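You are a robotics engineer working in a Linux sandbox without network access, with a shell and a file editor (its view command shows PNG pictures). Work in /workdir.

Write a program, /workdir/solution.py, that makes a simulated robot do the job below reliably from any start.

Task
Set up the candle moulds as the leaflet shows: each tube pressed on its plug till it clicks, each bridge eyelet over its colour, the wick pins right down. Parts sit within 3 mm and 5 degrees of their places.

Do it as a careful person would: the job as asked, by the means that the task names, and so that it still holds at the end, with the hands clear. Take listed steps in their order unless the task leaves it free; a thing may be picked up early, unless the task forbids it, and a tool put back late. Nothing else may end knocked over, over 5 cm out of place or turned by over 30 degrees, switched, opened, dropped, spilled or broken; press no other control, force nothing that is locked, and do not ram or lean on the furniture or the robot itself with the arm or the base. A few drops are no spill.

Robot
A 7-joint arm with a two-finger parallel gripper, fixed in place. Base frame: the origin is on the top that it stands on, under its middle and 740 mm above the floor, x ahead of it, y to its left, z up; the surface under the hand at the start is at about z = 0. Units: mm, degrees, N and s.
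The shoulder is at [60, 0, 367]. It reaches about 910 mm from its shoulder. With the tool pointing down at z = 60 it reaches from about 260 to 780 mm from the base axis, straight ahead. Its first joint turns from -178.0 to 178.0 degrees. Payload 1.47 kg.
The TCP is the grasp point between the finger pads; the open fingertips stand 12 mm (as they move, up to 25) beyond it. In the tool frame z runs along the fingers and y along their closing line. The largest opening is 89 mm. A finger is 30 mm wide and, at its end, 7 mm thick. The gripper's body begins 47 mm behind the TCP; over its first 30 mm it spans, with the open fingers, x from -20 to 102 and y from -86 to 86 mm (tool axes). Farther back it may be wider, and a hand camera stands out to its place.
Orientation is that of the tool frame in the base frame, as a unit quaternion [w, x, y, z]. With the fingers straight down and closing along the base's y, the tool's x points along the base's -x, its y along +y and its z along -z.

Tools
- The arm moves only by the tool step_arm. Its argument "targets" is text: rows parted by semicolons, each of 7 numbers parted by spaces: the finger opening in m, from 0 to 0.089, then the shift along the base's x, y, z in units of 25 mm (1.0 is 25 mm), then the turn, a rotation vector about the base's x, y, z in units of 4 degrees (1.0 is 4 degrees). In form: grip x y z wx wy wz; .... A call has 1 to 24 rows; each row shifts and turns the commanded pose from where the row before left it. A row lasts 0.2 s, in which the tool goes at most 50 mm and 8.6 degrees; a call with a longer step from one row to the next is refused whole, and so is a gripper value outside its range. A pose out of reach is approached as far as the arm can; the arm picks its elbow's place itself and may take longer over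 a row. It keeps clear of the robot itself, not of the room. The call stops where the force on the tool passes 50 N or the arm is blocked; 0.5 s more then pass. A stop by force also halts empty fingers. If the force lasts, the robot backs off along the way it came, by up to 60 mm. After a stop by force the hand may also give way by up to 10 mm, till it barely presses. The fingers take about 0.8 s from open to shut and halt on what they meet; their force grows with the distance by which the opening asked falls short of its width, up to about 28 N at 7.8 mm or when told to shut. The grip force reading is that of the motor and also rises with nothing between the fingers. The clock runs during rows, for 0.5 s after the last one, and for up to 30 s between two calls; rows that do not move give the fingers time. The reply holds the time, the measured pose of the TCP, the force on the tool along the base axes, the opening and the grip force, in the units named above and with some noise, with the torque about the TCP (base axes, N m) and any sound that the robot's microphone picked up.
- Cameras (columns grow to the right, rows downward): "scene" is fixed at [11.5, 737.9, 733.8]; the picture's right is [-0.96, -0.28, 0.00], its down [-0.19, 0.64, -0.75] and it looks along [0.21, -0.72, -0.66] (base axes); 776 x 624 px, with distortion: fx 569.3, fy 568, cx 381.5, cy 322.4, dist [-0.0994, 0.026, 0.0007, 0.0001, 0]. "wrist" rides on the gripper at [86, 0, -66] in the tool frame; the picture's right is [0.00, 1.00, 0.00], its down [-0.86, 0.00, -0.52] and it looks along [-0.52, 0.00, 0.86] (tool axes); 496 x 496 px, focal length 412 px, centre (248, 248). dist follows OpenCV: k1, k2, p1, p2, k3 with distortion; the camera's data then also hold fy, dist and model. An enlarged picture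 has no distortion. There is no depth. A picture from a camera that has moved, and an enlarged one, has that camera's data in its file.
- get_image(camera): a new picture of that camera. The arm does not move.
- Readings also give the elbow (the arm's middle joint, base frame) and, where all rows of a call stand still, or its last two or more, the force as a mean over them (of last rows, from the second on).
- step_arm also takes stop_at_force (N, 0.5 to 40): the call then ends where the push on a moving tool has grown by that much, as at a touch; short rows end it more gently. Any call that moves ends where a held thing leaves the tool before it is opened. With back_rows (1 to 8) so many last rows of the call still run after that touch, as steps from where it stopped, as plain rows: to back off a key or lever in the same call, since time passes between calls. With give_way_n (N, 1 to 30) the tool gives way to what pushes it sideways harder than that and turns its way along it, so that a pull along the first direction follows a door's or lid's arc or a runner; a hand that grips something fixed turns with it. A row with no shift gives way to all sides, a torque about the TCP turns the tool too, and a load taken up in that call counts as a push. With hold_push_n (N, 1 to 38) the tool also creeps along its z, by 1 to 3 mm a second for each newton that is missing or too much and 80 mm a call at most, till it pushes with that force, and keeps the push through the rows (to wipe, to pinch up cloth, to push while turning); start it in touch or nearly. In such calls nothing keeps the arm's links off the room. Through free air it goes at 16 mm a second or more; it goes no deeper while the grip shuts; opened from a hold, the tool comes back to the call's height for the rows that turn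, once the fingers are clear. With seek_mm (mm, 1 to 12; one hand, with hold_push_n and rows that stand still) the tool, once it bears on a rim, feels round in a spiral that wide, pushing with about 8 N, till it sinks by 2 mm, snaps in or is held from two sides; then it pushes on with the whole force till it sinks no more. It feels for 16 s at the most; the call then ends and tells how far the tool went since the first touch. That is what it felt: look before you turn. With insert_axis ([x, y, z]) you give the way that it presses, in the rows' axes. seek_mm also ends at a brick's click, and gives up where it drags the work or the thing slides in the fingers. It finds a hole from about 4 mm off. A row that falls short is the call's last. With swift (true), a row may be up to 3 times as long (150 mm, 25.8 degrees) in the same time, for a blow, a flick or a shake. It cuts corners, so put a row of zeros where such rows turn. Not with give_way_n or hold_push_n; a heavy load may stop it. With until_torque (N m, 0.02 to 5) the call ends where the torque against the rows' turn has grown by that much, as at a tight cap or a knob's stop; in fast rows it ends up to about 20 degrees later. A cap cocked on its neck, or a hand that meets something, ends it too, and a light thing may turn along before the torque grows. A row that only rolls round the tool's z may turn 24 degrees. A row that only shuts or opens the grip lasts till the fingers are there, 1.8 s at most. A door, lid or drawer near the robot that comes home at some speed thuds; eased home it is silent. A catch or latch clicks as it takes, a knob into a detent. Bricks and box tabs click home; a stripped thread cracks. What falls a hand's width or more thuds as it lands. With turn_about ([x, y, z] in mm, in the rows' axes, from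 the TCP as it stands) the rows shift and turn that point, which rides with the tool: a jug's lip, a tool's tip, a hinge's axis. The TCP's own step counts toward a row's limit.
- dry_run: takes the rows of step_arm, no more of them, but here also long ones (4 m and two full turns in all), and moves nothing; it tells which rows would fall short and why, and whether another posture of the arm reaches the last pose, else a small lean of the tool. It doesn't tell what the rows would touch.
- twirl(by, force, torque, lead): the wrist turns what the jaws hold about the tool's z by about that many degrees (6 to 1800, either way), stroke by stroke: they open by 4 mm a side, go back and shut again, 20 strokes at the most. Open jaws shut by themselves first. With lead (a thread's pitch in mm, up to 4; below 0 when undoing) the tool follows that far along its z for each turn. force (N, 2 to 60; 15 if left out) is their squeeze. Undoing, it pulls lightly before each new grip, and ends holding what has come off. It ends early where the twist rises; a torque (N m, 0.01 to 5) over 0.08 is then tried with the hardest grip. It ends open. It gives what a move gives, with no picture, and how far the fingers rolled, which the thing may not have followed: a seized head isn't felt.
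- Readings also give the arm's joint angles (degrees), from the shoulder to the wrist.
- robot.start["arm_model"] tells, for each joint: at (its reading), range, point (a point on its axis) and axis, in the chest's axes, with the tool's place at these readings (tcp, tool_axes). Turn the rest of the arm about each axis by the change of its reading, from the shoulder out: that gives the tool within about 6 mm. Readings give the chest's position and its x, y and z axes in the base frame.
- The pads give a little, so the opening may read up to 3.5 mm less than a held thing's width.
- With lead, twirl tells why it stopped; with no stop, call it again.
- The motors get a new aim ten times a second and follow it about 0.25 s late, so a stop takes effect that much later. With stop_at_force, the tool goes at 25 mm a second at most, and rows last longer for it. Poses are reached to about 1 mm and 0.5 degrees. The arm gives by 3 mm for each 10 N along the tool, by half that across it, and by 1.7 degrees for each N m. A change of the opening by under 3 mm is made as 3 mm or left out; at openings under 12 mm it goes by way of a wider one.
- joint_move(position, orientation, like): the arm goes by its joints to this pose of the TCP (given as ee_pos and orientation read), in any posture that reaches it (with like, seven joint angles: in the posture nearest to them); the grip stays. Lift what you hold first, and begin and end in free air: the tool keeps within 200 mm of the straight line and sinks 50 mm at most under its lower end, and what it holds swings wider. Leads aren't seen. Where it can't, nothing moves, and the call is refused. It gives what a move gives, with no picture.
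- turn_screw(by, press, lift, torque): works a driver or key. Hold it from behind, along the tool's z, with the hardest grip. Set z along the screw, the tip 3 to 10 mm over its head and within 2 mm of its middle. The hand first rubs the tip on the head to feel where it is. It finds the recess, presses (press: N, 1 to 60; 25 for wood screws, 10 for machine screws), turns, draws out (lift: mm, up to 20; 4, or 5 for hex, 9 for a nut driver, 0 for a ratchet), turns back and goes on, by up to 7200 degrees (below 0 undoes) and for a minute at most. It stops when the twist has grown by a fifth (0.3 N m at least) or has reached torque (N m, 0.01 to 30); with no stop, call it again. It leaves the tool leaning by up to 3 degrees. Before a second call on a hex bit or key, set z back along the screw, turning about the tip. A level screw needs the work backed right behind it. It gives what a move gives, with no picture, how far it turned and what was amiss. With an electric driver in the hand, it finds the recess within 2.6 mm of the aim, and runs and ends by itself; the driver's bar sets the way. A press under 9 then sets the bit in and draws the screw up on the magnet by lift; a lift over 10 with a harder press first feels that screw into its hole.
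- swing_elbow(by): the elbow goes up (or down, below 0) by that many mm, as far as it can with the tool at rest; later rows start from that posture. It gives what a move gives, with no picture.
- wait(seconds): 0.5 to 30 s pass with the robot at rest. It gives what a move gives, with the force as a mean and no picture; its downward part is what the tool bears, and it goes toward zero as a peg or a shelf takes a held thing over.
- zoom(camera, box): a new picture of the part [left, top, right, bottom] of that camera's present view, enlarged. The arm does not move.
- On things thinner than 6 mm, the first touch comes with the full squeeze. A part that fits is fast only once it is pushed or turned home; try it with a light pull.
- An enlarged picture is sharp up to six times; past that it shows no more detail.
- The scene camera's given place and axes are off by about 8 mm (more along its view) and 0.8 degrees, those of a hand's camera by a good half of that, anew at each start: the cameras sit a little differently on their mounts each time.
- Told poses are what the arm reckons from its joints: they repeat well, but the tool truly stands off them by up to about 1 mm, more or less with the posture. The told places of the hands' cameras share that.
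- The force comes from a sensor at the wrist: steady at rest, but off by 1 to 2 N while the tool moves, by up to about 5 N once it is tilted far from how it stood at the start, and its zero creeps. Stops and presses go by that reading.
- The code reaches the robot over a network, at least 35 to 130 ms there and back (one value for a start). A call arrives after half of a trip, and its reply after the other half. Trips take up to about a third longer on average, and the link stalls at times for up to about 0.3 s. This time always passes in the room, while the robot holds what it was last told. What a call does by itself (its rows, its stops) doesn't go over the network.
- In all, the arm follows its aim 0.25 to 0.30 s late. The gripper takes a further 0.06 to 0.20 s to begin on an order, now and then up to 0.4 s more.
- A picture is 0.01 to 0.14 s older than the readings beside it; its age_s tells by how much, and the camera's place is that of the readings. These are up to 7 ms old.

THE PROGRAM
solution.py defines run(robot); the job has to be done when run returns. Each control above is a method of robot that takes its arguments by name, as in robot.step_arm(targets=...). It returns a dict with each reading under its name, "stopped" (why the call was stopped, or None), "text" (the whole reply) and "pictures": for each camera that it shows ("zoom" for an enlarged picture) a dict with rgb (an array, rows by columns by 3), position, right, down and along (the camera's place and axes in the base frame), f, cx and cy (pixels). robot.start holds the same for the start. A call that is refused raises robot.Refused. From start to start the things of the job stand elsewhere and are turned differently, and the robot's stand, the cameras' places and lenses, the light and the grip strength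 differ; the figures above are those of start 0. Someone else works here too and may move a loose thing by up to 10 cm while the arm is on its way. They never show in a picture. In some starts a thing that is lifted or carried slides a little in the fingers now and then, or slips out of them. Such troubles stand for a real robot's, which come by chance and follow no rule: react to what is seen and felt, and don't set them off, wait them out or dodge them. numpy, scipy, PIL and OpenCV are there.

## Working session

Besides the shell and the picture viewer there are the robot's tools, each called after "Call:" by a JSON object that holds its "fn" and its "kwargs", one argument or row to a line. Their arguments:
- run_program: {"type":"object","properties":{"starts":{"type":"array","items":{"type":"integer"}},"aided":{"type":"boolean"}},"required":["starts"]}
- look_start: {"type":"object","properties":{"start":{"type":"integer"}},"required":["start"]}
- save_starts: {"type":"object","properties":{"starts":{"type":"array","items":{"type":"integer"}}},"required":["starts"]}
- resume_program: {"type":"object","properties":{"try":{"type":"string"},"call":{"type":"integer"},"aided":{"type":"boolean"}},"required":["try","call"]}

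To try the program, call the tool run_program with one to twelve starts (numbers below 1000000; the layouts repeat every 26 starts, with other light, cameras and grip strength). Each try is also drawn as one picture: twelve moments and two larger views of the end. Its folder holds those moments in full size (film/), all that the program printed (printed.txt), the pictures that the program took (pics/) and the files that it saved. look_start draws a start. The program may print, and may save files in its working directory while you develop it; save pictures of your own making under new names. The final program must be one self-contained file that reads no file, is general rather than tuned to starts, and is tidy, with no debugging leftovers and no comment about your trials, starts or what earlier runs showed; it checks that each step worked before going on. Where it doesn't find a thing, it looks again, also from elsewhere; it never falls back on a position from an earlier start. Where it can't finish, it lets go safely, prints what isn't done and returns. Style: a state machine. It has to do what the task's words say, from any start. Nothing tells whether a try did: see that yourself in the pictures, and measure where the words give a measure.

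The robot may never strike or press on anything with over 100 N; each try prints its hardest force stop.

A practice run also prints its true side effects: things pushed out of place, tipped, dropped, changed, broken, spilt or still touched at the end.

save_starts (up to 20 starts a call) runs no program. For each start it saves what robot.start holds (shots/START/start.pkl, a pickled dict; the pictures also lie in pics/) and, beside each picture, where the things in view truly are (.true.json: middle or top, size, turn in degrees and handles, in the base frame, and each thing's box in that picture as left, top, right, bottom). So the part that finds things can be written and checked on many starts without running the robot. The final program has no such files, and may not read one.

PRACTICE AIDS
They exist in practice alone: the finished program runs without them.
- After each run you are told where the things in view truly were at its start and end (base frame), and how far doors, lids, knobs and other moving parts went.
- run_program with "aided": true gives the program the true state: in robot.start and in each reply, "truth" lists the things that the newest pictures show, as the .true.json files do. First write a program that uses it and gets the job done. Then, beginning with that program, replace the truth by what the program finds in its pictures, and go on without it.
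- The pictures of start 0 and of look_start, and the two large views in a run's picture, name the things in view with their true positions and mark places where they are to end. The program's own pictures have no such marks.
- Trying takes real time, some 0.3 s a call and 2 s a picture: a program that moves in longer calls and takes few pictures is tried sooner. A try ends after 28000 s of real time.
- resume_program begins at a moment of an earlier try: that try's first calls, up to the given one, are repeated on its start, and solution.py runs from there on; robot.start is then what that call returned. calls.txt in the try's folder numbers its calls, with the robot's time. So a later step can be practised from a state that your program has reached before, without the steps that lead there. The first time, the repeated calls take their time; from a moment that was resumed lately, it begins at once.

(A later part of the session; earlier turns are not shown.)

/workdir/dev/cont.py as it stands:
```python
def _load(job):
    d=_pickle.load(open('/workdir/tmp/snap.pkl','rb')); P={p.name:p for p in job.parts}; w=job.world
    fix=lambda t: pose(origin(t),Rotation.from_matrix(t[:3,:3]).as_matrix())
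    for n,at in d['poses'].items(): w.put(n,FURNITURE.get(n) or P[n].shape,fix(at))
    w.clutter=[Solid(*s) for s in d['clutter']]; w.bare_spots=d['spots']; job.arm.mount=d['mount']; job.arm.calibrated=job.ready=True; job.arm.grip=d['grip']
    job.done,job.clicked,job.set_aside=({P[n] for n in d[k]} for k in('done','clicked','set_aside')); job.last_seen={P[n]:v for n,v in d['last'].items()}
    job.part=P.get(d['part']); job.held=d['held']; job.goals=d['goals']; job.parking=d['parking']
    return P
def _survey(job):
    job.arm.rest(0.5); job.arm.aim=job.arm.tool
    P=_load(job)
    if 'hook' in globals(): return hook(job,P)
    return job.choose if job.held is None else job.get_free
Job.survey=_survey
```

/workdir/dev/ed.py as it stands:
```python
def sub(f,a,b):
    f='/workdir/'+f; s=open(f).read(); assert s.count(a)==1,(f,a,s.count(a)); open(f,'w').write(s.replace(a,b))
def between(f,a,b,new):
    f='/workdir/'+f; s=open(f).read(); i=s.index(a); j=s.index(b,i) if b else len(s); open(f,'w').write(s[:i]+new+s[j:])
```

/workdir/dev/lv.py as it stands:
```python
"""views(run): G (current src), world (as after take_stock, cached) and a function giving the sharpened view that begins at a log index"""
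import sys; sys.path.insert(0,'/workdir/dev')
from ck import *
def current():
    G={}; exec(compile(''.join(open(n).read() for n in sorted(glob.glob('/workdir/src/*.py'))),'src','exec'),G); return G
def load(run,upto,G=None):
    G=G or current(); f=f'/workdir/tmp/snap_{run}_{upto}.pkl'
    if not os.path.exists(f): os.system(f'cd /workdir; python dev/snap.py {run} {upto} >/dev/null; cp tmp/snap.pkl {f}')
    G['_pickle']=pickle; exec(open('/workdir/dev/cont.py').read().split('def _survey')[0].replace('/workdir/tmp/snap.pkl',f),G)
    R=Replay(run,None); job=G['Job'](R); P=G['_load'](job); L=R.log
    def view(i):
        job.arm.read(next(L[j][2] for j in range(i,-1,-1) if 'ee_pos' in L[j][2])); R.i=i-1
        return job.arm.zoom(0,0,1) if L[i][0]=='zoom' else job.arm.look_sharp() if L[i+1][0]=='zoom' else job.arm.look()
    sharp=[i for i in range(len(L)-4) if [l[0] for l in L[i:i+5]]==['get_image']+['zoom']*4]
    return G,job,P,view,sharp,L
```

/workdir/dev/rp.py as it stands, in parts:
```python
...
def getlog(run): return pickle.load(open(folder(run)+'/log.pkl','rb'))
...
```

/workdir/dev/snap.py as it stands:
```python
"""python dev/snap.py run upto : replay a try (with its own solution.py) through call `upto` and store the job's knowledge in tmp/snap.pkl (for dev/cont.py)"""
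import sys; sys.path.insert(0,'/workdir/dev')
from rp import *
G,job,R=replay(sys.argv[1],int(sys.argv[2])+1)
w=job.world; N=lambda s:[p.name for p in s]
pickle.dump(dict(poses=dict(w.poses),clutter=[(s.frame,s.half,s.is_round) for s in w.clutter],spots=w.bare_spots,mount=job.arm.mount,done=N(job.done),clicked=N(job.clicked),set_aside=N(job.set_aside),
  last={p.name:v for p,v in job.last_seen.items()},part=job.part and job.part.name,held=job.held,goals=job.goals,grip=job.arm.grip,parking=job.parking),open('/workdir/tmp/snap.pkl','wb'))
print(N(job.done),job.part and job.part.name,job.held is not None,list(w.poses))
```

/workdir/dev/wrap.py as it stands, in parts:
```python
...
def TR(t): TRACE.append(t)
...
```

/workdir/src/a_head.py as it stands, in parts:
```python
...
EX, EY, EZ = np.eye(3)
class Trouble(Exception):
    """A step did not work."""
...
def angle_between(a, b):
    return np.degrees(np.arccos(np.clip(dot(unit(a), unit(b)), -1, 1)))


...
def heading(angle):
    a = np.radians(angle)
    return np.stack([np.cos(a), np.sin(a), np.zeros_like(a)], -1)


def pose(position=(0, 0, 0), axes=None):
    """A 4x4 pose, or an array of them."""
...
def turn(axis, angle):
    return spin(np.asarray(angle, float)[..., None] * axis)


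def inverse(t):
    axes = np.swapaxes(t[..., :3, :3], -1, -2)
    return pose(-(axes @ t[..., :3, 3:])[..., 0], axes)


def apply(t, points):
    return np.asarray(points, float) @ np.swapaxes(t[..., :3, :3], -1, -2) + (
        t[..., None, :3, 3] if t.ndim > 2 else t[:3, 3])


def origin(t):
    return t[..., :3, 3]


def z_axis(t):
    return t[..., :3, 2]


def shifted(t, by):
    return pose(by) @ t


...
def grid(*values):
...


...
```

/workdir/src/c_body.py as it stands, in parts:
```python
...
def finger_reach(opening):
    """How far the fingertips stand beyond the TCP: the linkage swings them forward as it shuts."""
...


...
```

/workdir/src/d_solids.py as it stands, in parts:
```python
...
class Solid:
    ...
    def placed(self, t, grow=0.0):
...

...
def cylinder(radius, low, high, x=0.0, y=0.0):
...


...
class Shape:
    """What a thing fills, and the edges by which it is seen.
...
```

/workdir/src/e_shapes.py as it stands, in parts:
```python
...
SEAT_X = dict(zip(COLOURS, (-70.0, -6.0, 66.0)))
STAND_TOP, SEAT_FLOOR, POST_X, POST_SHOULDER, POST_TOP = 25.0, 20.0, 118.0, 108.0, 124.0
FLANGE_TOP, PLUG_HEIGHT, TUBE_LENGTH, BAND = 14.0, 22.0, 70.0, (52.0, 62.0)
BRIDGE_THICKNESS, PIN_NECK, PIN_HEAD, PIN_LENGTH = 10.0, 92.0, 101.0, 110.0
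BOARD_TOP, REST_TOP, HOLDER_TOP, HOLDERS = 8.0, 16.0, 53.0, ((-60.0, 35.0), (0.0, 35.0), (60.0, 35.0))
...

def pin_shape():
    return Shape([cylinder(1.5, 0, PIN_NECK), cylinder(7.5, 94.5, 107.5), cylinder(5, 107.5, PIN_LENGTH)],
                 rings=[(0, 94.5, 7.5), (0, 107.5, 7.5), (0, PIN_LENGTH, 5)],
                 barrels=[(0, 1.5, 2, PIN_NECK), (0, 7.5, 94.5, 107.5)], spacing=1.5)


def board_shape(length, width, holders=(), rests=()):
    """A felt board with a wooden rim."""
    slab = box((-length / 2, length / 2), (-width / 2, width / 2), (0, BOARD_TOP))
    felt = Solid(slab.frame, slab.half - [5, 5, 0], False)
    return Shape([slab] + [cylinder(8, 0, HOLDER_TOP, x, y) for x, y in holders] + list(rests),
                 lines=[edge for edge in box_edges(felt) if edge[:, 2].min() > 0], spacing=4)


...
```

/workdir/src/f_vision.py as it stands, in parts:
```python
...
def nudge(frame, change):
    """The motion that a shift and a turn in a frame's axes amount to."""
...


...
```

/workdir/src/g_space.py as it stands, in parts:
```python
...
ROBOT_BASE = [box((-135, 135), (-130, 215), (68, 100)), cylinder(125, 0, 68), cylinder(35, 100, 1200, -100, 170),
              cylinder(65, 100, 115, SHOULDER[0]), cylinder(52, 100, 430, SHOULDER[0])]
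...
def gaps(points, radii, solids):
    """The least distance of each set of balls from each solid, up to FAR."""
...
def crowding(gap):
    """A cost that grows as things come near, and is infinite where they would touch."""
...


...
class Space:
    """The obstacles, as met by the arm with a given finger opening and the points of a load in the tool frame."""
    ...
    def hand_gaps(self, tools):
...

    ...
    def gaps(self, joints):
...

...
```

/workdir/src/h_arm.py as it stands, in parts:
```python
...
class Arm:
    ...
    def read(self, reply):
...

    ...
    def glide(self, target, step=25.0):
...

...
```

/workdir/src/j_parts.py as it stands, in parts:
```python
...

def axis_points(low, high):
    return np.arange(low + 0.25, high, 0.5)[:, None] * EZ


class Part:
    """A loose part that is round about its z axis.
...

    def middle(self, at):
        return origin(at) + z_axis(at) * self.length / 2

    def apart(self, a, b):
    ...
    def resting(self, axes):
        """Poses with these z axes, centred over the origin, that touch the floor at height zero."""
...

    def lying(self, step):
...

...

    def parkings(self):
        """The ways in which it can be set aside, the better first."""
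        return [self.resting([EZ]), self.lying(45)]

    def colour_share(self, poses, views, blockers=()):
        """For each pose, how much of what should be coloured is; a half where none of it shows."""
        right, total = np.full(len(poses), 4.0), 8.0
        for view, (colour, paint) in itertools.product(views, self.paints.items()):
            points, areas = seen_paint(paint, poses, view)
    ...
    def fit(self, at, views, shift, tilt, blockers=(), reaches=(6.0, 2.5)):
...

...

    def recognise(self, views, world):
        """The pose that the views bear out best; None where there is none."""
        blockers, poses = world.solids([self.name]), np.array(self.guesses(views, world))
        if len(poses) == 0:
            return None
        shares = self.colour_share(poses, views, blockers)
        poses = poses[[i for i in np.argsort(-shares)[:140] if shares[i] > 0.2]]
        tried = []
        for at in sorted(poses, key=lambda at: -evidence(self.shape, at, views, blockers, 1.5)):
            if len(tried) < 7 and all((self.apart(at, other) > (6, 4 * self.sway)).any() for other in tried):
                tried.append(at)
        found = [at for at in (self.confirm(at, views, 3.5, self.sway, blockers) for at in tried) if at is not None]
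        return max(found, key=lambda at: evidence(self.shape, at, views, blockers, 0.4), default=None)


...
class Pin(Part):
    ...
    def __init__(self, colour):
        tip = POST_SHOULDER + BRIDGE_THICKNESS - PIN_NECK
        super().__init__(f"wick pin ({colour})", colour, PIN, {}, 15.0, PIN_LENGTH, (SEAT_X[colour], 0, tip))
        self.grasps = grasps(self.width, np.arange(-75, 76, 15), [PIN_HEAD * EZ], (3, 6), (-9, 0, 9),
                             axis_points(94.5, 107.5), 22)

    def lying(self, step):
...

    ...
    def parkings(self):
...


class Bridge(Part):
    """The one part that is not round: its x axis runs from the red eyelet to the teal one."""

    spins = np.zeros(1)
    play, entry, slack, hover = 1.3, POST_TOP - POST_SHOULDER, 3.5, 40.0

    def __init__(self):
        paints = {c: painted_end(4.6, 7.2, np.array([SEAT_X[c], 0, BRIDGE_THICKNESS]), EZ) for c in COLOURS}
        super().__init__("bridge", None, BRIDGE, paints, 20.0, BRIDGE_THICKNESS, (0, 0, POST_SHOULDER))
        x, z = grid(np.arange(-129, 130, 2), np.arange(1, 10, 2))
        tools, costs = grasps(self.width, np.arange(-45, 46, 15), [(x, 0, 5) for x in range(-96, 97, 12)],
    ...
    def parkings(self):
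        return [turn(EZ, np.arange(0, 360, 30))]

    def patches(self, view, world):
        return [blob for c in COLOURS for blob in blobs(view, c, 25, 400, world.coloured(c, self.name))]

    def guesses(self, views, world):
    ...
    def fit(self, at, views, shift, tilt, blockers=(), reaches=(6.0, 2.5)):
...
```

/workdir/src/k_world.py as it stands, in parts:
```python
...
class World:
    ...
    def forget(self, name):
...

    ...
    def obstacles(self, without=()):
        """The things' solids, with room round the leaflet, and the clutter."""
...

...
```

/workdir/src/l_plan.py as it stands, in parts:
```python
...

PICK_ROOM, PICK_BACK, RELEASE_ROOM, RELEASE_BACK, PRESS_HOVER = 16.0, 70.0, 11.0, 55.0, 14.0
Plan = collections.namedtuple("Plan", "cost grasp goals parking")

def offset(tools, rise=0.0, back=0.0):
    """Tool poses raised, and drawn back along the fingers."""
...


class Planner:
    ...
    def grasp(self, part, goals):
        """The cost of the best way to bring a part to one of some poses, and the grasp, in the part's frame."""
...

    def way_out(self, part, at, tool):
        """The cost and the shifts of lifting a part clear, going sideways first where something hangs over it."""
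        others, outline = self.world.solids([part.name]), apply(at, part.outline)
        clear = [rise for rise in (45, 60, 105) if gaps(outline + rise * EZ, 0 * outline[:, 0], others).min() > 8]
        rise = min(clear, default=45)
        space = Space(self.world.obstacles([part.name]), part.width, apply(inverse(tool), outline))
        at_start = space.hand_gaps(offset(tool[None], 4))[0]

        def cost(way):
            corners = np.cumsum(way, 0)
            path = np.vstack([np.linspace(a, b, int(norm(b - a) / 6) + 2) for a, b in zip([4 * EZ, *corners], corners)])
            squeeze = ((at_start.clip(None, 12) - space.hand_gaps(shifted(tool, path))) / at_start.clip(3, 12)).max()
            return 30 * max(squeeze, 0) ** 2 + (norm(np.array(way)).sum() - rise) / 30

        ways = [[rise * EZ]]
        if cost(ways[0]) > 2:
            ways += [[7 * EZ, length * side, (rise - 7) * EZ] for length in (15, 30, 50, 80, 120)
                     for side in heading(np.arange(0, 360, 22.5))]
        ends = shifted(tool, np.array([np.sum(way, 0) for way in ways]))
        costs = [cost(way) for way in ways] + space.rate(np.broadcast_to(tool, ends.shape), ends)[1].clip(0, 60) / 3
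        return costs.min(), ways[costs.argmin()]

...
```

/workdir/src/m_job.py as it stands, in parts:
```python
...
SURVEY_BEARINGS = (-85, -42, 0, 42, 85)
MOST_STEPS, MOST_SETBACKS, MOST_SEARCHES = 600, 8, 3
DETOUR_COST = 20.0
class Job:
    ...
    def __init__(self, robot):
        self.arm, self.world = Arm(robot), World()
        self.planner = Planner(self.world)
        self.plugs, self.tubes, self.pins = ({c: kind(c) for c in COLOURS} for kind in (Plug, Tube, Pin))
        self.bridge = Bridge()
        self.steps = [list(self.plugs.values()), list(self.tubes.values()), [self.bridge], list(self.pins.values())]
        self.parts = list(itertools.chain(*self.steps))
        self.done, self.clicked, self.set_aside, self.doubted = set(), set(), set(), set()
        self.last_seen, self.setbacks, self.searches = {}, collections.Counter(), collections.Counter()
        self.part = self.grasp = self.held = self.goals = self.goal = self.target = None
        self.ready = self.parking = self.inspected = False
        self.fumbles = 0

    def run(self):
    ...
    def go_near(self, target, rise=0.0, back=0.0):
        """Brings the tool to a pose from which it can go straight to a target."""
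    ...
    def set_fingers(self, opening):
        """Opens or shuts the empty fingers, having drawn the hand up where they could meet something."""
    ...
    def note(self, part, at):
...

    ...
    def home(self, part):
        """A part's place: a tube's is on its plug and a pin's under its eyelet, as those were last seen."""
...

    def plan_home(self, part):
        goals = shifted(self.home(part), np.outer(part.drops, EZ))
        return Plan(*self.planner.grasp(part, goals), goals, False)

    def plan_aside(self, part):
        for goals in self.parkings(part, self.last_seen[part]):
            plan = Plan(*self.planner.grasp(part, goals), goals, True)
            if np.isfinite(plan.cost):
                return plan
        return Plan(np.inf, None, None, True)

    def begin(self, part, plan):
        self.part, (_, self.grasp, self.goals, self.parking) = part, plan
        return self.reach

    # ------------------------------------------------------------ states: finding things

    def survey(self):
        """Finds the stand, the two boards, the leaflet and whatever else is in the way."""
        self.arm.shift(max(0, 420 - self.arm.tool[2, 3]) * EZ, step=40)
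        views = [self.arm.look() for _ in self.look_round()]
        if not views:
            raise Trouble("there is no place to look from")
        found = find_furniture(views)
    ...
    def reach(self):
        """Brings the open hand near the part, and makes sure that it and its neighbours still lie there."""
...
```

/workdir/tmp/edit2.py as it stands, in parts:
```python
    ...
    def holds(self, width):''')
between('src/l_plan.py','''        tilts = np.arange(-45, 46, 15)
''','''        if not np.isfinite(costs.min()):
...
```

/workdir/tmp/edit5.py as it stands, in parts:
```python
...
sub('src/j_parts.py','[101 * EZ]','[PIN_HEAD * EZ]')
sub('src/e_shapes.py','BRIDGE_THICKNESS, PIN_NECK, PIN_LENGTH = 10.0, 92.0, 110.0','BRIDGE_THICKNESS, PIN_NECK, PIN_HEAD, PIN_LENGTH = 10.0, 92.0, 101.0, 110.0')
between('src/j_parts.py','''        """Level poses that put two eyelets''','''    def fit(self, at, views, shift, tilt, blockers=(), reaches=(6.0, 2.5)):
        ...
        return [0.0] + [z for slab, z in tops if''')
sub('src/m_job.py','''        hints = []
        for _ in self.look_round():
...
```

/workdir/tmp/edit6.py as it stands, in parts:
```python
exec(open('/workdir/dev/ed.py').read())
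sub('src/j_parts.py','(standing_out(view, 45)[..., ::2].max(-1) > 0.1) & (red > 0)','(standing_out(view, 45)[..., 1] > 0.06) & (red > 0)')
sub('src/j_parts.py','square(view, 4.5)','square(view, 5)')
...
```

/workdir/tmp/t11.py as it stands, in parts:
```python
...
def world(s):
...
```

```bash
cd /workdir && python - <<'E'
import sys; sys.path.insert(0,'dev')
from rp import *
for run,idx in (('040_start53',(420,421,463,464)),('040_start74',(497,498))):
    L=getlog(run)
    for i in idx:
        n,k,r=L[i]; print(run,i,n,{a:b for a,b in k.items() if a!='targets'},r.get('stopped'),r['ee_pos'],r['wrist_force'],r['joint angles'],[x for x in r if x not in L[420][2]])
E
python dev/tr.py 040_start53 all | sed -n '/^408/,/^499/p' | cut -c1-220
```

```text
040_start53 420 step_arm {} None [200.6, -8.6, 110.1] [-1.1, 0.5, -0.5] [84.4, -17.1, -68.7, 170.3, 134.8, -22.5, -90.1] []
040_start53 421 step_arm {'stop_at_force': 5} None [200.7, -8.2, 65.0] [-1.0, 0.5, -0.1] [175.6, -8.5, -159.5, 168.9, 138.0, -4.0, -92.0] ['out of reach, approached as far as the arm can']
040_start53 463 step_arm {} None [201.0, -8.0, 110.1] [-1.1, 0.6, -0.3] [88.7, -22.7, -70.1, 172.4, 125.4, -26.5, -138.4] []
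040_start53 464 step_arm {'stop_at_force': 5} None [200.9, -8.1, 64.4] [-1.0, 0.3, -0.3] [175.1, -10.1, -163.9, 166.1, 149.7, -5.2, -169.2] ['out of reach, approached as far as the arm can']
040_start74 497 step_arm {'stop_at_force': 5} None [228.3, 210.6, 102.0] [0.3, 0.2, 0.3] [19.5, -0.8, 21.2, 178.9, -23.0, -13.4, -175.8] ['out of reach, approached as far as the arm can']
040_start74 498 wait {'seconds': 0.5} None [228.3, 210.6, 102.1] [0.3, 0.2, 0.3] [19.5, -0.8, 21.2, 178.9, -23.0, -13.4, -175.8] []
408 586s finish_part yellow plu
408 601s reach red plug [0.97 d[-1.5,0.7,0.4] r2.3]
419 607s take red plug open=51.2 lean=0 TROUBLE the hand met something on its way to the red plug
422 611s get_free red plug
424 636s search red plug
450 659s reach red plug [0.97 d[0.6,0.3,0.3] r0.9]
460 667s take red plug open=50.7 lean=0 TROUBLE the hand met something on its way to the red plug
465 671s get_free red plug
467 697s search red plug
493 713s reach red plug [0.93 d[-0.3,0.6,-0.2] r0.0]
499 732s take red plug park open=34.7 lean=30
```

```bash
cd /workdir && cp -r src tmp/src040 && cat > tmp/e1.py <<'E'
exec(open('/workdir/dev/ed.py').read())
J,Pn,M='src/j_parts.py','src/l_plan.py','src/m_job.py'
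sub(J,'''    def middle(self, at):
        return origin(at) + z_axis(at) * self.length / 2
''','''    def __eq__(self, other):
        return isinstance(other, Part) and self.name == other.name

    def __hash__(self):
        return hash(self.name)

    def held_across(self, width, height, turns, insets):
        """The same part with other grasps: turned about a point on its axis, where it has another width."""
        other, (inset, side) = copy.copy(self), grid(insets, (-11, 0, 11))
        tools = pose(height * EZ) @ turns[:, None] @ pose(np.outer(side, EX) + np.outer(inset - finger_reach(width), EZ))
        costs = 10 + 2 * (inset.max() - inset) + np.abs(side) / 6 + 10 * np.abs(turns[:, None, 2, 2])
        other.width, other.grasps = width, (tools.reshape(-1, 4, 4), costs.ravel())
        return other

    def makeshifts(self):
        """Ways of holding it that serve to take it away from something that it lies against."""
        return [self.held_across(self.length, self.length / 2, END_TO_END, (0, 3, 6))]

    def middle(self, at):
        return origin(at) + z_axis(at) * self.length / 2
''')
sub(J,'''def axis_points(low, high):''','''END_TO_END = turn(EX, [90, -90])


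def axis_points(low, high):''')
sub(J,'''    def parkings(self):
        return [self.lying(45)]
''','''    def parkings(self):
        return [self.lying(45)]

    def makeshifts(self):
        return [self.held_across(3.0, 64, turn(EY, np.outer([1, -1], [45, 68, 90, 112, 135]).ravel()), (2, 3)),
                self.held_across(self.width, PIN_HEAD, turn(EY, [90, -90]), np.arange(-3, 2)),
                self.held_across(PIN_LENGTH - PIN_NECK, PIN_HEAD, END_TO_END, [-3])]
''')
sub(J,'''        return [turn(EZ, np.arange(0, 360, 30))]
''','''        return [turn(EZ, np.arange(0, 360, 30))]

    def makeshifts(self):
        return []
''')
sub(Pn,'"cost grasp goals parking"','"cost grasp part goals parking"')
between(M,'    def plan_home(self, part):','    # ------------------------------------------------------------ states: finding things','''    def plan_home(self, part):
        goals = shifted(self.home(part), np.outer(part.drops, EZ))
        return Plan(*self.planner.grasp(part, goals), part, goals, False)

    def plan_aside(self, part):
        for goals in self.parkings(part, self.last_seen[part]):
            plan = Plan(*self.planner.grasp(part, goals), part, goals, True)
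            if np.isfinite(plan.cost):
                return plan
        return Plan(np.inf, None, part, None, True)

    def begin(self, plan):
        _, self.grasp, self.part, self.goals, self.parking = plan
        return self.reach

''')
E
cat dev/ed.py
```

```text
def sub(f,a,b):
    f='/workdir/'+f; s=open(f).read(); assert s.count(a)==1,(f,a,s.count(a)); open(f,'w').write(s.replace(a,b))
def between(f,a,b,new):
    f='/workdir/'+f; s=open(f).read(); i=s.index(a); j=s.index(b,i) if b else len(s); open(f,'w').write(s[:i]+new+s[j:])
```

```bash
cd /workdir && sed -i 's/costs = 10 + 2 \* (inset/costs = 18 + 2 * (inset/' tmp/e1.py && cat >> tmp/e1.py <<'E'
sub(M,'return self.begin(tube, plan)','return self.begin(plan)')
between(M,'        plans = {part: self.plan_home(part) for part in parts}','    def reach(self):','''        direct = min(map(self.plan_home, parts), key=lambda plan: plan.cost - 10 * (plan.part == self.part))
        if direct.cost > DETOUR_COST + 10 and (direct.part not in self.set_aside or np.isinf(direct.cost)):
            for part in sorted(parts, key=lambda part: part != direct.part):
                detour = min(map(self.plan_aside, [part, *part.makeshifts()]), key=lambda plan: plan.cost)
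                if detour.cost + DETOUR_COST < direct.cost:
                    return self.begin(detour)
        if np.isinf(direct.cost):
            self.part = direct.part
            self.world.forget(self.part.name)
            raise Trouble(f"the {self.part.name} cannot be taken where it lies")
        return self.begin(direct)

''')
sub(M,'if tube is not part and','if tube != part and')
sub(M,'if 0 < arm.grip < part.width:','if arm.grip < part.width and arm.opening > 1:')
E
python tmp/e1.py && python dev/lint.py; cat > tmp/t41.py <<'E'
import sys,time; sys.path.insert(0,'/workdir/dev')
from lv import *
G,job,P,view,sharp,L=load('040_start55',662); view(662)
globals().update({k:v for k,v in G.items() if not k.startswith('__')})
pin=job.pins['teal']
def show(part):
    t=time.time(); print('home',round(job.plan_home(part).cost,1),end=' | ')
    for v in [part,*part.makeshifts()]:
        p=job.plan_aside(v); s=''
        if p.grasp is not None:
            T=job.world.poses[part.name]@p.grasp; s=f"tip z {apply(T,finger_reach(v.width)*EZ)[2]:.1f} lean {angle_between(z_axis(T),-EZ):.0f}"
        print(v.width,round(p.cost,1),s,end=' | ')
    print(round(time.time()-t,1),'s')
show(pin)
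S=job.world.poses['stand']
for side in (1,-1):
  for a in (0,10,20,45,90):
    at=S@pin.resting([heading(-side*a)+0.063*EZ])[0]
    loc=apply(inverse(S)@at,pin.outline); at=shifted(at,S[:3,1]*side*(42.3-(side*loc[:,1]).min()))
    job.note(pin,at); print(side,a,end=' '); show(pin)
E
python tmp/t41.py
```

```text
UNUSED ['__eq__', '__hash__']
LONG [1259]
home inf | 15.0 39.5 tip z 9.1 lean 20 | 3.0 inf  | 15.0 28.8 tip z 11.7 lean 15 | 18.0 34.2 tip z 12.7 lean 15 | 8.6 s
1 0 home inf | 15.0 inf  | 3.0 inf  | 15.0 inf  | 18.0 inf  | 0.6 s
1 10 home inf | 15.0 inf  | 3.0 inf  | 15.0 inf  | 18.0 inf  | 0.4 s
1 20 home inf | 15.0 inf  | 3.0 92.6 tip z 12.5 lean 49 | 15.0 inf  | 18.0 inf  | 0.4 s
1 45 home inf | 15.0 inf  | 3.0 44.8 tip z 3.6 lean 4 | 15.0 inf  | 18.0 inf  | 0.7 s
1 90 home inf | 15.0 inf  | 3.0 80.5 tip z 8.5 lean 26 | 15.0 67.7 tip z 10.2 lean 4 | 18.0 inf  | 4.1 s
-1 0 home inf | 15.0 inf  | 3.0 inf  | 15.0 inf  | 18.0 51.5 tip z 7.9 lean 15 | 0.4 s
-1 10 home inf | 15.0 inf  | 3.0 inf  | 15.0 inf  | 18.0 59.0 tip z 7.9 lean 15 | 0.4 s
-1 20 home inf | 15.0 inf  | 3.0 86.2 tip z 12.5 lean 49 | 15.0 inf  | 18.0 inf  | 0.4 s
-1 45 home inf | 15.0 inf  | 3.0 45.5 tip z 3.6 lean 4 | 15.0 inf  | 18.0 inf  | 0.8 s
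-1 90 home inf | 15.0 inf  | 3.0 46.1 tip z 3.6 lean 4 | 15.0 38.7 tip z 9.2 lean 4 | 18.0 inf  | 1.2 s
```

```bash
cd /workdir && cat > tmp/e2.py <<'E'
exec(open('/workdir/dev/ed.py').read())
J='src/j_parts.py'
between(J,'    def held_across(','    def middle(self, at):','''    def held_across(self, width, height, turns, insets, cost):
        """The same part with other grasps: turned about a point on its axis, where it has another width."""
        other, (inset, side) = copy.copy(self), grid(insets, (-11, 0, 11))
        pads = pose(np.outer(side, EX) + np.outer(inset - finger_reach(width), EZ))
        costs = cost + 4 * (inset.max() - inset) + np.abs(side) / 6 + 10 * np.abs(turns[:, None, 2, 2])
        other.width, other.grasps = width, ((pose(height * EZ) @ turns[:, None] @ pads).reshape(-1, 4, 4), costs.ravel())
        return other

    def makeshifts(self):
        """Ways of holding it that serve to take it away from something that it lies against."""
        return [self.held_across(self.length, self.length / 2, END_TO_END, (2, 5), 18)]

''')
sub(J,'''        other.width, other.grasps = width, ((pose(height * EZ) @ turns[:, None] @ pads).reshape(-1, 4, 4), costs.ravel())
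''','''        tools = pose(height * EZ) @ turns[:, None] @ pads
        other.width, other.grasps = width, (tools.reshape(-1, 4, 4), costs.ravel())
''')
sub(J,'.ravel()), (2, 3)),','.ravel()), (2, 3), 14),')
sub(J,'np.arange(-3, 2)),','np.arange(-3, 2), 6),')
sub(J,'END_TO_END, [-3])]','END_TO_END, [-3], 30)]')
E
python tmp/e2.py; sed -i "s/'run'/'run','__eq__','__hash__'/" dev/lint.py; python dev/lint.py; python tmp/t41.py | head -3; sed -n '660,664p' runs/040_start55/calls.txt | cut -c1-120; cp tmp/snap_040_start55_662.pkl tmp/snap.pkl; python dev/build.py dev/wrap.py dev/cont.py; grep -n "snap.pkl" solution.py | head; cat dev/build.py
```

```text
home inf | 15.0 39.5 tip z 9.1 lean 20 | 3.0 inf  | 15.0 20.7 tip z 9.8 lean 15 | 18.0 46.2 tip z 12.7 lean 15 | 5.3 s
1 0 home inf | 15.0 inf  | 3.0 inf  | 15.0 inf  | 18.0 inf  | 0.3 s
1 10 home inf | 15.0 inf  | 3.0 inf  | 15.0 inf  | 18.0 inf  | 0.4 s
660 994.3 s step_arm
661 996.3 s step_arm
662 996.4 s zoom
663 999.3 s joint_move
664 1000.5 s step_arm
2380 lines
2368:    d=_pickle.load(open('/workdir/tmp/snap.pkl','rb')); P={p.name:p for p in job.parts}; w=job.world
import glob,sys
src=''.join(open(n).read() for n in sorted(glob.glob('/workdir/src/*.py')))
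for extra in sys.argv[1:]: src+='\n\n'+open(extra).read()
compile(src,'solution.py','exec')
open('/workdir/solution.py','w').write(src); print(len(src.splitlines()),'lines')
```

Call:
{"fn": "resume_program", "kwargs": {
  "try": "040_start55",
  "call": 662,
  "aided": true
}}

```text
start 55: the program ran to its end; ended at 1240 s after 179 calls; force stops 0; side effects: none; picture: runs/041_start55/film.png
truly, at the start (base frame, mm): candle mould stand middle [463.0, 18.0, 62.0], turned -135.0 degrees; red mould plug middle [591.0, 226.0, 19.0], turned -178.0 degrees; wick pin middle [252.0, -110.0, 63.0], turned -139.0 degrees; yellow mould plug middle [605.0, 121.0, 19.0], turned 62.0 degrees; wick pin middle [207.0, -149.0, 63.0], turned -139.0 degrees; teal mould plug middle [677.0, 89.0, 18.0], turned -32.0 degrees; wick pin middle [161.0, -188.0, 63.0], turned -139.0 degrees; pin bridge middle [162.0, -96.0, 21.0], turned -139.0 degrees; slim mould tube middle [571.0, 294.0, 24.0], turned -58.0 degrees; middle mould tube middle [661.0, 251.0, 43.0], turned -135.0 degrees; stout mould tube middle [714.0, 198.0, 43.0], turned -135.0 degrees; leaflet middle [633.0, -152.0, 133.0], turned -135.0 degrees; teal t-shirt middle [196.0, -427.0, 30.0], its own corners (two of the hem, then the upper outer ends) [[146.0, -400.0, 1.0], [199.0, -364.0, 1.0], [251.0, -346.0, 1.0], [215.0, -470.0, 1.0]], the middle of its top edge [224.0, -382.0, 33.0], 21% lying open; pin board middle [185.0, -122.0, 27.0], turned -139.0 degrees
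truly, at the end (base frame, mm): candle mould stand middle [463.0, 18.0, 62.0], turned -135.0 degrees; red mould plug middle [513.0, 67.0, 31.0], turned -179.0 degrees; wick pin middle [513.0, 66.0, 80.0], turned -135.0 degrees; yellow mould plug middle [468.0, 22.0, 31.0], turned 77.0 degrees; wick pin middle [468.0, 21.0, 80.0], turned -75.0 degrees; wick pin middle [417.0, -30.0, 80.0], turned -95.0 degrees; pin bridge middle [463.0, 16.0, 113.0], turned -135.0 degrees; slim mould tube middle [513.0, 67.0, 69.0], turned 108.0 degrees; middle mould tube middle [468.0, 22.0, 69.0], turned -134.0 degrees; stout mould tube middle [417.0, -29.0, 69.0], turned -120.0 degrees; leaflet middle [633.0, -152.0, 133.0], turned -135.0 degrees; tube board middle [633.0, 216.0, 4.0], turned -135.0 degrees; pin board middle [185.0, -122.0, 27.0], turned -139.0 degrees
The candle moulds are set up.
```

```bash
cd /workdir; python dev/tr.py 041_start55 all | cut -c1-200
```

```text
== 041_start55
1 998s survey pin (teal)
2 1011s reach pin (teal) [0.90 d[-0.1,-1.0,1.7] r1.7]
8 1026s take pin (teal) park open=13.3 lean=15
16 1056s carry pin (teal)
41 1056s aim pin (teal) [0.97 d[1.2,1.0,0.4] r0.9] [0.97 d[1.2,1.3,0.3] r1.0]
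42 1070s put pin (teal) h=-0.2 calls=9
51 1073s let_go pin (teal) [0.86 d[1.2,-0.3,-0.6] r0.3]
54 1086s reach pin (teal) [0.75 d[0.1,-0.7,-0.6] r0.4] [0.77 d[0.1,-1.1,-2.6] r1.0]
62 1106s take pin (teal) open=14.8 lean=10
73 1136s carry pin (teal) [0.00 d[0.0,0.0,0.0] r0.0]
94 1191s inspect pin (teal) [0.82 d[-0.2,0.1,-0.0] r0.0] [0.75 d[0.7,-0.0,0.4] r0.1] [0.75 d[1.5,-0.2,0.4] r0.3] [0.84 d[0.2,-0.0,-0.9] r0.2] [0.85 d[-0.4,-0.4,-0.9] r0.5] [0.79 d[-0.7,0.2,-
144 1217s carry pin (teal)
163 1217s aim pin (teal) [0.93 d[1.3,4.0,-1.5] r1.1] [0.94 d[2.2,7.8,-2.7] r2.0]
168 1234s put pin (teal) h=-3.1 calls=8
176 1238s let_go pin (teal) [0.90 d[0.3,-0.1,-0.9] r0.3]
179 1238s finish_part pin (teal)
179 1240s finish pin (teal)
FINAL  red:1,0 yel:1,0 tea:1,0 sli:1,0 mid:1,0 sto:1,0 pin:2,0 pin:2,-1 pin:1,-1/1 pin:1,-1/1
end 1240s real 329s calls 180
```

```bash
cd /workdir && cat > tmp/h1.py <<'E'
def hook(job,P):
    forced=[2,0,2]
    cw=job.choose_way
    def choose_way(parts):
        if forced:
            k=forced.pop(0); p=job.plan_aside(parts[0].makeshifts()[k]); TR(f'forced {k} cost {p.cost:.1f}')
            if np.isfinite(p.cost): return job.begin(p)
        return cw(parts)
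    job.choose_way=choose_way
    return job.choose
E
python dev/build.py dev/wrap.py dev/cont.py tmp/h1.py
```

```text
2392 lines
```

Call:
{"fn": "resume_program", "kwargs": {
  "try": "040_start55",
  "call": 662,
  "aided": true
}}

```text
start 55: the program ran to its end; ended at 1664 s after 486 calls; force stops 0; side effects: none; picture: runs/042_start55/film.png
truly, at the start (base frame, mm): candle mould stand middle [463.0, 18.0, 62.0], turned -135.0 degrees; red mould plug middle [591.0, 226.0, 19.0], turned -178.0 degrees; wick pin middle [252.0, -110.0, 63.0], turned -139.0 degrees; yellow mould plug middle [605.0, 121.0, 19.0], turned 62.0 degrees; wick pin middle [207.0, -149.0, 63.0], turned -139.0 degrees; teal mould plug middle [677.0, 89.0, 18.0], turned -32.0 degrees; wick pin middle [161.0, -188.0, 63.0], turned -139.0 degrees; pin bridge middle [162.0, -96.0, 21.0], turned -139.0 degrees; slim mould tube middle [571.0, 294.0, 24.0], turned -58.0 degrees; middle mould tube middle [661.0, 251.0, 43.0], turned -135.0 degrees; stout mould tube middle [714.0, 198.0, 43.0], turned -135.0 degrees; leaflet middle [633.0, -152.0, 133.0], turned -135.0 degrees; teal t-shirt middle [196.0, -427.0, 30.0], its own corners (two of the hem, then the upper outer ends) [[146.0, -400.0, 1.0], [199.0, -364.0, 1.0], [251.0, -346.0, 1.0], [215.0, -470.0, 1.0]], the middle of its top edge [224.0, -382.0, 33.0], 21% lying open; pin board middle [185.0, -122.0, 27.0], turned -139.0 degrees
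truly, at the end (base frame, mm): candle mould stand middle [463.0, 18.0, 62.0], turned -135.0 degrees; red mould plug middle [513.0, 67.0, 31.0], turned -179.0 degrees; wick pin middle [514.0, 67.0, 80.0], turned -135.0 degrees; yellow mould plug middle [468.0, 22.0, 31.0], turned 77.0 degrees; wick pin middle [468.0, 21.0, 80.0], turned -75.0 degrees; teal mould plug middle [417.0, -29.0, 31.0], turned -117.0 degrees; wick pin middle [244.0, -174.0, 5.0], turned -32.0 degrees; pin bridge middle [464.0, 17.0, 113.0], turned -135.0 degrees; slim mould tube middle [513.0, 67.0, 69.0], turned 108.0 degrees; middle mould tube middle [468.0, 22.0, 69.0], turned -134.0 degrees; stout mould tube middle [417.0, -29.0, 69.0], turned -120.0 degrees; pin board middle [185.0, -122.0, 27.0], turned -139.0 degrees; teal t-shirt middle [196.0, -427.0, 30.0], its own corners (two of the hem, then the upper outer ends) [[146.0, -400.0, 1.0], [199.0, -364.0, 1.0], [251.0, -346.0, 1.0], [215.0, -470.0, 1.0]], the middle of its top edge [224.0, -382.0, 33.0], 21% lying open; leaflet middle [633.0, -152.0, 133.0], turned -135.0 degrees
Not done: wick pin (teal).
```

```bash
cd /workdir; python dev/tr.py 042_start55 all | cut -c1-170
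```

```text
== 042_start55
1 998s survey pin (teal)
forced 2 cost 46.2
2 1008s reach pin (teal) [0.91 d[-0.8,0.7,0.7] r1.0]
9 1023s take pin (teal) park open=13.9 lean=15 TROUBLE the fingers did not get the wick pin (teal)
19 1029s get_free pin (teal)
22 1053s search pin (teal)
forced 0 cost 60.8
47 1075s reach pin (teal) [0.86 d[-0.2,-0.6,-0.4] r0.5]
56 1092s take pin (teal) park open=0.0 lean=15
65 1114s carry pin (teal)
82 1114s aim pin (teal) [0.00 d[0.0,0.0,0.0] r0.0] [0.01 d[-0.2,0.8,-5.4] r3.7] [0.00 d[0.1,-0.0,-0.3] r0.2] [0.01 d[-0.3,0.7,-1.6] r1.1] [0.00 d[-0.1,0.4,-0.7] r0.5] [0.
87 1125s put pin (teal) h=-3.0 calls=6
93 1129s let_go pin (teal) TROUBLE the wick pin (teal) is not where it should be [0.13 d[1.9,1.4,-0.1] r2.8] [0.29 d[-7.3,-9.6,-0.4] r0.5] [0.15 d[-2.1,-1.3,-0.7] r3.8] [
96 1133s get_free pin (teal)
98 1200s search pin (teal)
forced 2 cost 48.0
182 1221s reach pin (teal) [0.87 d[-0.1,-0.0,-0.2] r0.5]
192 1237s take pin (teal) park open=13.6 lean=1 TROUBLE the fingers did not get the wick pin (teal)
  !201 step_arm stopped: stopped in row 3: the held thing left the tool; the commanded pose is now the measured one
202 1243s get_free pin (teal)
205 1272s search pin (teal)
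231 1299s reach pin (teal) [0.91 d[-0.3,0.6,0.6] r0.1]
240 1314s take pin (teal) park open=10.9 lean=15 TROUBLE the fingers did not get the wick pin (teal)
250 1320s get_free pin (teal)
253 1345s search pin (teal)
278 1368s reach pin (teal) [0.84 d[1.3,-1.5,-0.1] r1.2]
286 1383s take pin (teal) park open=10.4 lean=15 TROUBLE the fingers did not get the wick pin (teal)
296 1389s get_free pin (teal)
299 1417s search pin (teal)
327 1440s reach pin (teal) [0.90 d[0.3,-0.3,0.3] r0.2]
336 1456s take pin (teal) park open=10.0 lean=15 TROUBLE the fingers did not get the wick pin (teal)
  !345 step_arm stopped: stopped in row 3: the held thing left the tool; the commanded pose is now the measured one
346 1462s get_free pin (teal)
349 1484s search pin (teal)
374 1502s reach pin (teal) [0.88 d[0.7,0.7,0.1] r0.9]
379 1514s take pin (teal) park open=10.9 lean=16 TROUBLE the fingers did not get the wick pin (teal)
387 1520s get_free pin (teal)
390 1544s search pin (teal)
415 1570s reach pin (teal) [0.88 d[-0.3,-1.4,-0.6] r0.4]
425 1586s take pin (teal) park open=12.1 lean=15 TROUBLE the fingers did not get the wick pin (teal)
  !434 step_arm stopped: stopped in row 3: the held thing left the tool; the commanded pose is now the measured one
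435 1593s get_free pin (teal)
438 1620s search pin (teal)
466 1643s reach pin (teal) [0.93 d[0.6,-0.1,0.5] r0.3]
476 1659s take pin (teal) park open=10.9 lean=15 TROUBLE the fingers did not get the wick pin (teal)
  !485 step_arm stopped: stopped in row 3: the held thing left the tool; the commanded pose is now the measured one
486 1664s finish pin (teal)
FINAL  red:1,0 yel:1,0 tea:1,0 sli:1,0 mid:1,0 sto:1,0 pin:1,0 pin:2,-1 pin:1,-1 pin:72,-1
end 1664s real 749s calls 487
```

```bash
cd /workdir && cat > tmp/t42.py <<'E'
import sys; sys.path.insert(0,'/workdir/dev')
from lv import *
G=current(); globals().update({k:v for k,v in G.items() if not k.startswith('__')})
L=getlog(sys.argv[1])
for a in map(int,sys.argv[2:]):
  for i in (a-1,a,a+1):
    n,k,r=L[i]
    if 'ee_pos' not in r: continue
    w,x,y,z=r['orientation']; T=pose(r['ee_pos'],Rotation.from_quat([x,y,z,w]).as_matrix()); o=r['opening']
    tips=apply(T,np.array([[0,s*o/2,finger_reach(o)] for s in (1,-1)]))
    t=[t for t in r.get('truth',[]) if t['name']=='wick pin' and t['centre'][2]<30]
    print(i,n[:4],o,r['grasp_force'],r['wrist_force'],'tips z',tips[:,2].round(1),'xz %.2f'%T[2,0],[(x['centre'],x['yaw'],x['tilt']) for x in t],(r['stopped'] or '')[:40])
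  print()
E
python tmp/t42.py 042_start55 18 62 201 249 295 345 386 434 485; python tmp/t42.py 041_start55 14
```

```text
17 step 34.0 0.2 [0.7, -1.1, -0.7] tips z [12.8 13.3] xz -0.26 [([244.0, -171.0, 9.0], 123.0, 91)] 
18 step 13.9 0.2 [0.7, -1.4, 0.5] tips z [12.7 12.8] xz -0.27 [([245.0, -171.0, 9.0], 126.0, 92)] 
19 wait 13.9 0.0 [0.7, -1.4, 0.5] tips z [12.7 12.8] xz -0.27 [([245.0, -171.0, 9.0], 126.0, 92)] 

61 step 18.4 0.1 [1.0, -1.1, -0.3] tips z [9.5 4.7] xz 0.02 [([245.0, -171.0, 9.0], 124.0, 91)] 
62 step 18.4 0.0 [1.0, -1.1, -0.8] tips z [9.2 4.4] xz 0.02 [([245.0, -171.0, 9.0], 124.0, 91)] 
63 step 0.0 22.6 [1.1, -1.4, 3.6] tips z [8.9 8.9] xz 0.02 [([245.0, -172.0, 9.0], 122.0, 91)] 

200 step 34.3 0.1 [0.3, -0.1, -0.8] tips z [11.5 12. ] xz 0.00 [([245.0, -171.0, 9.0], 124.0, 91)] 
201 step 13.6 0.0 [0.6, -0.3, -0.7] tips z [14.4 14.6] xz 0.01 [([245.0, -172.0, 9.0], 125.0, 91)] stopped in row 3: the held thing left th
202 wait 13.6 0.1 [0.5, -0.3, -0.7] tips z [14.6 14.8] xz 0.00 [([245.0, -172.0, 9.0], 125.0, 91)] 

248 step 31.3 0.0 [1.1, -0.9, -0.9] tips z [ 6.5 14.6] xz -0.01 [([245.0, -172.0, 9.0], 125.0, 91)] 
249 step 10.9 1.2 [1.0, -1.1, 0.8] tips z [ 9.4 12.2] xz -0.01 [([245.0, -172.0, 9.0], 125.0, 91)] 
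250 wait 10.9 1.8 [0.9, -1.2, 0.7] tips z [ 9.4 12.2] xz -0.01 [([245.0, -172.0, 9.0], 125.0, 91)] 

294 step 31.6 0.2 [0.8, -1.2, -1.1] tips z [15.1  6.9] xz 0.01 [([245.0, -172.0, 9.0], 125.0, 91)] 
295 step 10.4 0.1 [0.2, -0.5, 0.6] tips z [12.5  9.8] xz 0.01 [([245.0, -172.0, 9.0], 124.0, 91)] 
296 wait 10.4 0.1 [0.2, -0.5, 0.6] tips z [12.5  9.8] xz 0.01 [([245.0, -172.0, 9.0], 124.0, 91)] 

344 step 31.3 0.1 [0.9, -1.1, -0.9] tips z [ 5.5 13.7] xz -0.01 [([245.0, -172.0, 9.0], 125.0, 91)] 
345 step 10.0 1.0 [0.4, -0.8, 1.4] tips z [10.4 13. ] xz -0.01 [([245.0, -172.0, 8.0], 126.0, 90)] stopped in row 3: the held thing left th
346 wait 10.0 0.4 [0.3, -0.7, 1.4] tips z [10.4 13. ] xz -0.02 [([245.0, -172.0, 8.0], 125.0, 90)] 

385 step 31.3 0.1 [0.8, -1.1, -0.7] tips z [16.1  8. ] xz -0.08 [([245.0, -172.0, 5.0], 103.0, 86)] 
386 step 10.9 1.8 [0.9, -1.0, -0.2] tips z [13.3 10.5] xz -0.08 [([245.0, -172.0, 5.0], 106.0, 87)] 
387 wait 10.9 1.4 [0.8, -1.0, -0.2] tips z [13.3 10.5] xz -0.08 [([245.0, -172.0, 5.0], 106.0, 87)] 

433 step 31.3 0.2 [0.8, -1.5, -1.0] tips z [14.6  6.6] xz -0.07 [([245.0, -172.0, 5.0], 103.0, 86)] 
434 step 12.1 1.6 [0.9, -0.7, 3.1] tips z [12.3  9.2] xz -0.07 [([245.0, -173.0, 8.0], -54.0, 90)] stopped in row 3: the held thing left th
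435 wait 10.0 11.2 [1.1, -1.7, 5.4] tips z [13.1 10.6] xz -0.07 [([246.0, -174.0, 7.0], 126.0, 90)] 

484 step 31.3 0.1 [0.8, -1.4, -1.1] tips z [ 7.2 15.2] xz 0.06 [([245.0, -174.0, 5.0], 104.0, 86)] 
485 step 10.9 0.2 [0.9, -0.8, 1.1] tips z [11.2 13.9] xz 0.07 [([244.0, -174.0, 7.0], -54.0, 90)] stopped in row 3: the held thing left th
486 step 10.9 0.0 [0.9, -1.3, -1.2] tips z [231.3 234. ] xz 0.07 [([244.0, -174.0, 5.0], -32.0, 86)] 

13 step 30.8 0.0 [0.7, -1.3, -0.5] tips z [ 5.2 13.1] xz -0.01 [([244.0, -171.0, 9.0], 123.0, 91)] 
14 step 13.3 18.1 [0.9, -1.4, -0.1] tips z [ 7.1 10.6] xz -0.01 [([244.0, -171.0, 9.0], 123.0, 92)] 
15 step 13.3 17.4 [0.8, -1.0, -0.8] tips z [52.  55.5] xz -0.01 [] 
```

```bash
cd /workdir && cat > tmp/e3.py <<'E'
exec(open('/workdir/dev/ed.py').read())
J,Pn,M='src/j_parts.py','src/l_plan.py','src/m_job.py'
sub(J,'''END_TO_END = turn(EX, [90, -90])


''','')
between(J,'    def held_across(','    def middle(self, at):','''    def held_across(self, width, height, turns):
        """The same part with other grasps: turned about a point on its axis, where it has another width."""
        other, (inset, side) = copy.copy(self), grid((2.5, 3.5, 4.5), (-11, 0, 11))
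        pads = pose(np.outer(side, EX) + np.outer(inset - finger_reach(width), EZ))
        tools = pose(height * EZ) @ turns[:, None] @ pads
        costs = 36 - 4 * inset + np.abs(side) / 6 + 10 * np.abs(turns[:, None, 2, 2])
        other.width, other.grasps = width, (tools.reshape(-1, 4, 4), costs.ravel())
        return other

    def makeshifts(self):
        """Ways of holding it that serve to take it away from something that it lies against."""
        return [self.held_across(self.length, self.length / 2, turn(EX, [90, -90]))]

''')
between(J,'''    def makeshifts(self):
        return [self.held_across(3.0''','''

class Bridge''','''    def makeshifts(self):
        return [self.held_across(3.0, 64, turn(EY, np.outer([1, -1], [45, 68, 90, 112, 135]).ravel()))]
''')
sub(J,'''    def recognise(self, views, world):
        """Looks into its eyelet''','''    def fit(self, *arguments):
        """A head that is seen very near the table, a board or the stand is taken to lie on it."""
        at, agreement = super().fit(*arguments)
        gaps_below = apply(at, PIN_HEAD * EZ)[2] - self.width / 2 - np.array([0, BOARD_TOP, STAND_TOP])
        return shifted(at, -gaps_below.sum(where=np.abs(gaps_below) < 3.5) * EZ), agreement

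    def recognise(self, views, world):
        """Looks into its eyelet''')
sub(J,'[2] - self.width / 2 - np.array([0, BOARD_TOP','[2] - HEAD_RADIUS - np.array([0, BOARD_TOP')
sub(J,'PIN, {}, 15.0, PIN_LENGTH, (SEAT_X[colour], 0, tip))','PIN, {}, 2 * HEAD_RADIUS, PIN_LENGTH, (SEAT_X[colour], 0, tip))')
sub('src/e_shapes.py','BRIDGE_THICKNESS, PIN_NECK, PIN_HEAD, PIN_LENGTH = 10.0, 92.0, 101.0, 110.0','BRIDGE_THICKNESS, PIN_NECK, PIN_HEAD, PIN_LENGTH, HEAD_RADIUS = 10.0, 92.0, 101.0, 110.0, 7.5')
between('src/e_shapes.py','def pin_shape','''

def board_shape''','''def pin_shape():
    return Shape([cylinder(1.5, 0, PIN_NECK), cylinder(HEAD_RADIUS, 94.5, 107.5), cylinder(5, 107.5, PIN_LENGTH)],
                 rings=[(0, 94.5, HEAD_RADIUS), (0, 107.5, HEAD_RADIUS), (0, PIN_LENGTH, 5)],
                 barrels=[(0, 1.5, 2, PIN_NECK), (0, HEAD_RADIUS, 94.5, 107.5)], spacing=1.5)
''')
sub(Pn,'''    def way_out(self, part, at, tool):''','''    def nudge(self, pin):
        """A tool pose with the shut fingers beside a pin's head, and the shift that pushes it into the open."""
        head, others = apply(self.world.poses[pin.name], PIN_HEAD * EZ), self.world.obstacles([pin.name])
        side, length, rise, lean, roll = grid(np.arange(0, 360, 15), (35, 80), (-4, 0, 3), (-30, 0, 30), (0, 90, 180, 270))
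        tools = (pose(head - (26 - roll % 180 / 12)[:, None] * heading(side) + np.outer(rise, EZ))
                 @ turn(EZ, side) @ turn(EX, 180 + lean) @ turn(EZ, roll) @ pose(-finger_reach(0) * EZ))
        shifts = length[:, None] * heading(side)
        stations = np.linspace(0, 1, 9)[:, None, None] * shifts
        room = gaps((head + stations)[..., None, :], np.array([HEAD_RADIUS]), others + ROBOT_BASE).min(-1)
        stops = [(NUDGE_HOVER, 0), (0, 0)]
        costs = self.costs(tools, [(Space(self.world.obstacles(), 0), *stop) for stop in stops], stops)
        costs += crowding(Space(others, 0).hand_gaps(shifted(tools, stations))).mean(0)
        costs += 3 * np.maximum(0, 25 - room[-1]) + 20 * np.maximum(0, -room.min(0)) + length / 10 + 2 * rise
        if not np.isfinite(costs.min()):
            raise Trouble(f"the {pin.name} cannot be reached where it lies")
        return tools[costs.argmin()], shifts[costs.argmin()]

    def way_out(self, part, at, tool):''')
sub(Pn,'PICK_ROOM, PICK_BACK, RELEASE_ROOM, RELEASE_BACK, PRESS_HOVER = 16.0, 70.0, 11.0, 55.0, 14.0','PICK_ROOM, PICK_BACK, RELEASE_ROOM, RELEASE_BACK, PRESS_HOVER, NUDGE_HOVER = 16.0, 70.0, 11.0, 55.0, 14.0, 30.0')
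sub(M,'''            self.part = direct.part
            self.world.forget''','''            self.part = direct.part
            if isinstance(self.part, Pin) and self.nudges < MOST_NUDGES:
                return self.nudge
            self.world.forget''')
sub(M,'MOST_STEPS, MOST_SETBACKS, MOST_SEARCHES = 600, 8, 3','MOST_STEPS, MOST_SETBACKS, MOST_SEARCHES, MOST_NUDGES = 600, 8, 3, 6')
sub(M,'        self.fumbles = 0\n','        self.fumbles = self.nudges = 0\n')
sub(M,'''    def reach(self):''','''    def nudge(self):
        """Pushes a pin's head away from what it lies against, so that it has to be looked for anew."""
        arm, pin = self.arm, self.part
        at = self.world.poses.pop(pin.name)
        self.nudges += 1
        tool, shift = self.planner.nudge(pin, at)
        self.set_fingers(0)
        self.go_near(tool, rise=NUDGE_HOVER)
        if not arm.shift(-NUDGE_HOVER * EZ, step=4, stop_at_force=5) or not arm.shift(shift, step=2, stop_at_force=5):
            raise Trouble(f"the hand met something beside the {pin.name}")
        arm.glide(offset(arm.aim, NUDGE_HOVER))
        return self.choose

    def reach(self):''')
sub(Pn,'def nudge(self, pin):','def nudge(self, pin, at):')
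sub(Pn,'''        head, others = apply(self.world.poses[pin.name], PIN_HEAD * EZ), self.world.obstacles([pin.name])
        side, length, rise, lean, roll = grid(np.arange(0, 360, 15), (35, 80), (-4, 0, 3), (-30, 0, 30), (0, 90, 180, 270))
''','''        head, others = apply(at, PIN_HEAD * EZ), self.world.obstacles()
        side, length, rise, lean, roll = grid(range(0, 360, 15), (35, 80), (-4, 0, 3), (-30, 0, 30), range(0, 360, 90))
''')
sub(Pn,'''        stops = [(NUDGE_HOVER, 0), (0, 0)]
        costs = self.costs(tools, [(Space(self.world.obstacles(), 0), *stop) for stop in stops], stops)
''','''        space, stops = Space(others + [solid.placed(at) for solid in pin.shape.solids], 0), [(NUDGE_HOVER, 0), (0, 0)]
        costs = self.costs(tools, [(space, *stop) for stop in stops], stops)
''')
E
python tmp/e3.py; python dev/lint.py; sed -n '92,96p;123,126p' src/a_head.py; grep -n "def nudge" src/*.py
```

```text
def shifted(t, by):
    return pose(by) @ t


def rotation_between(a, b):
def grid(*values):
    return [v.ravel().astype(float) for v in np.meshgrid(*values, indexing="ij")]


src/f_vision.py:149:def nudge(frame, change):
src/l_plan.py:95:    def nudge(self, pin, at):
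src/m_job.py:360:    def nudge(self):
```

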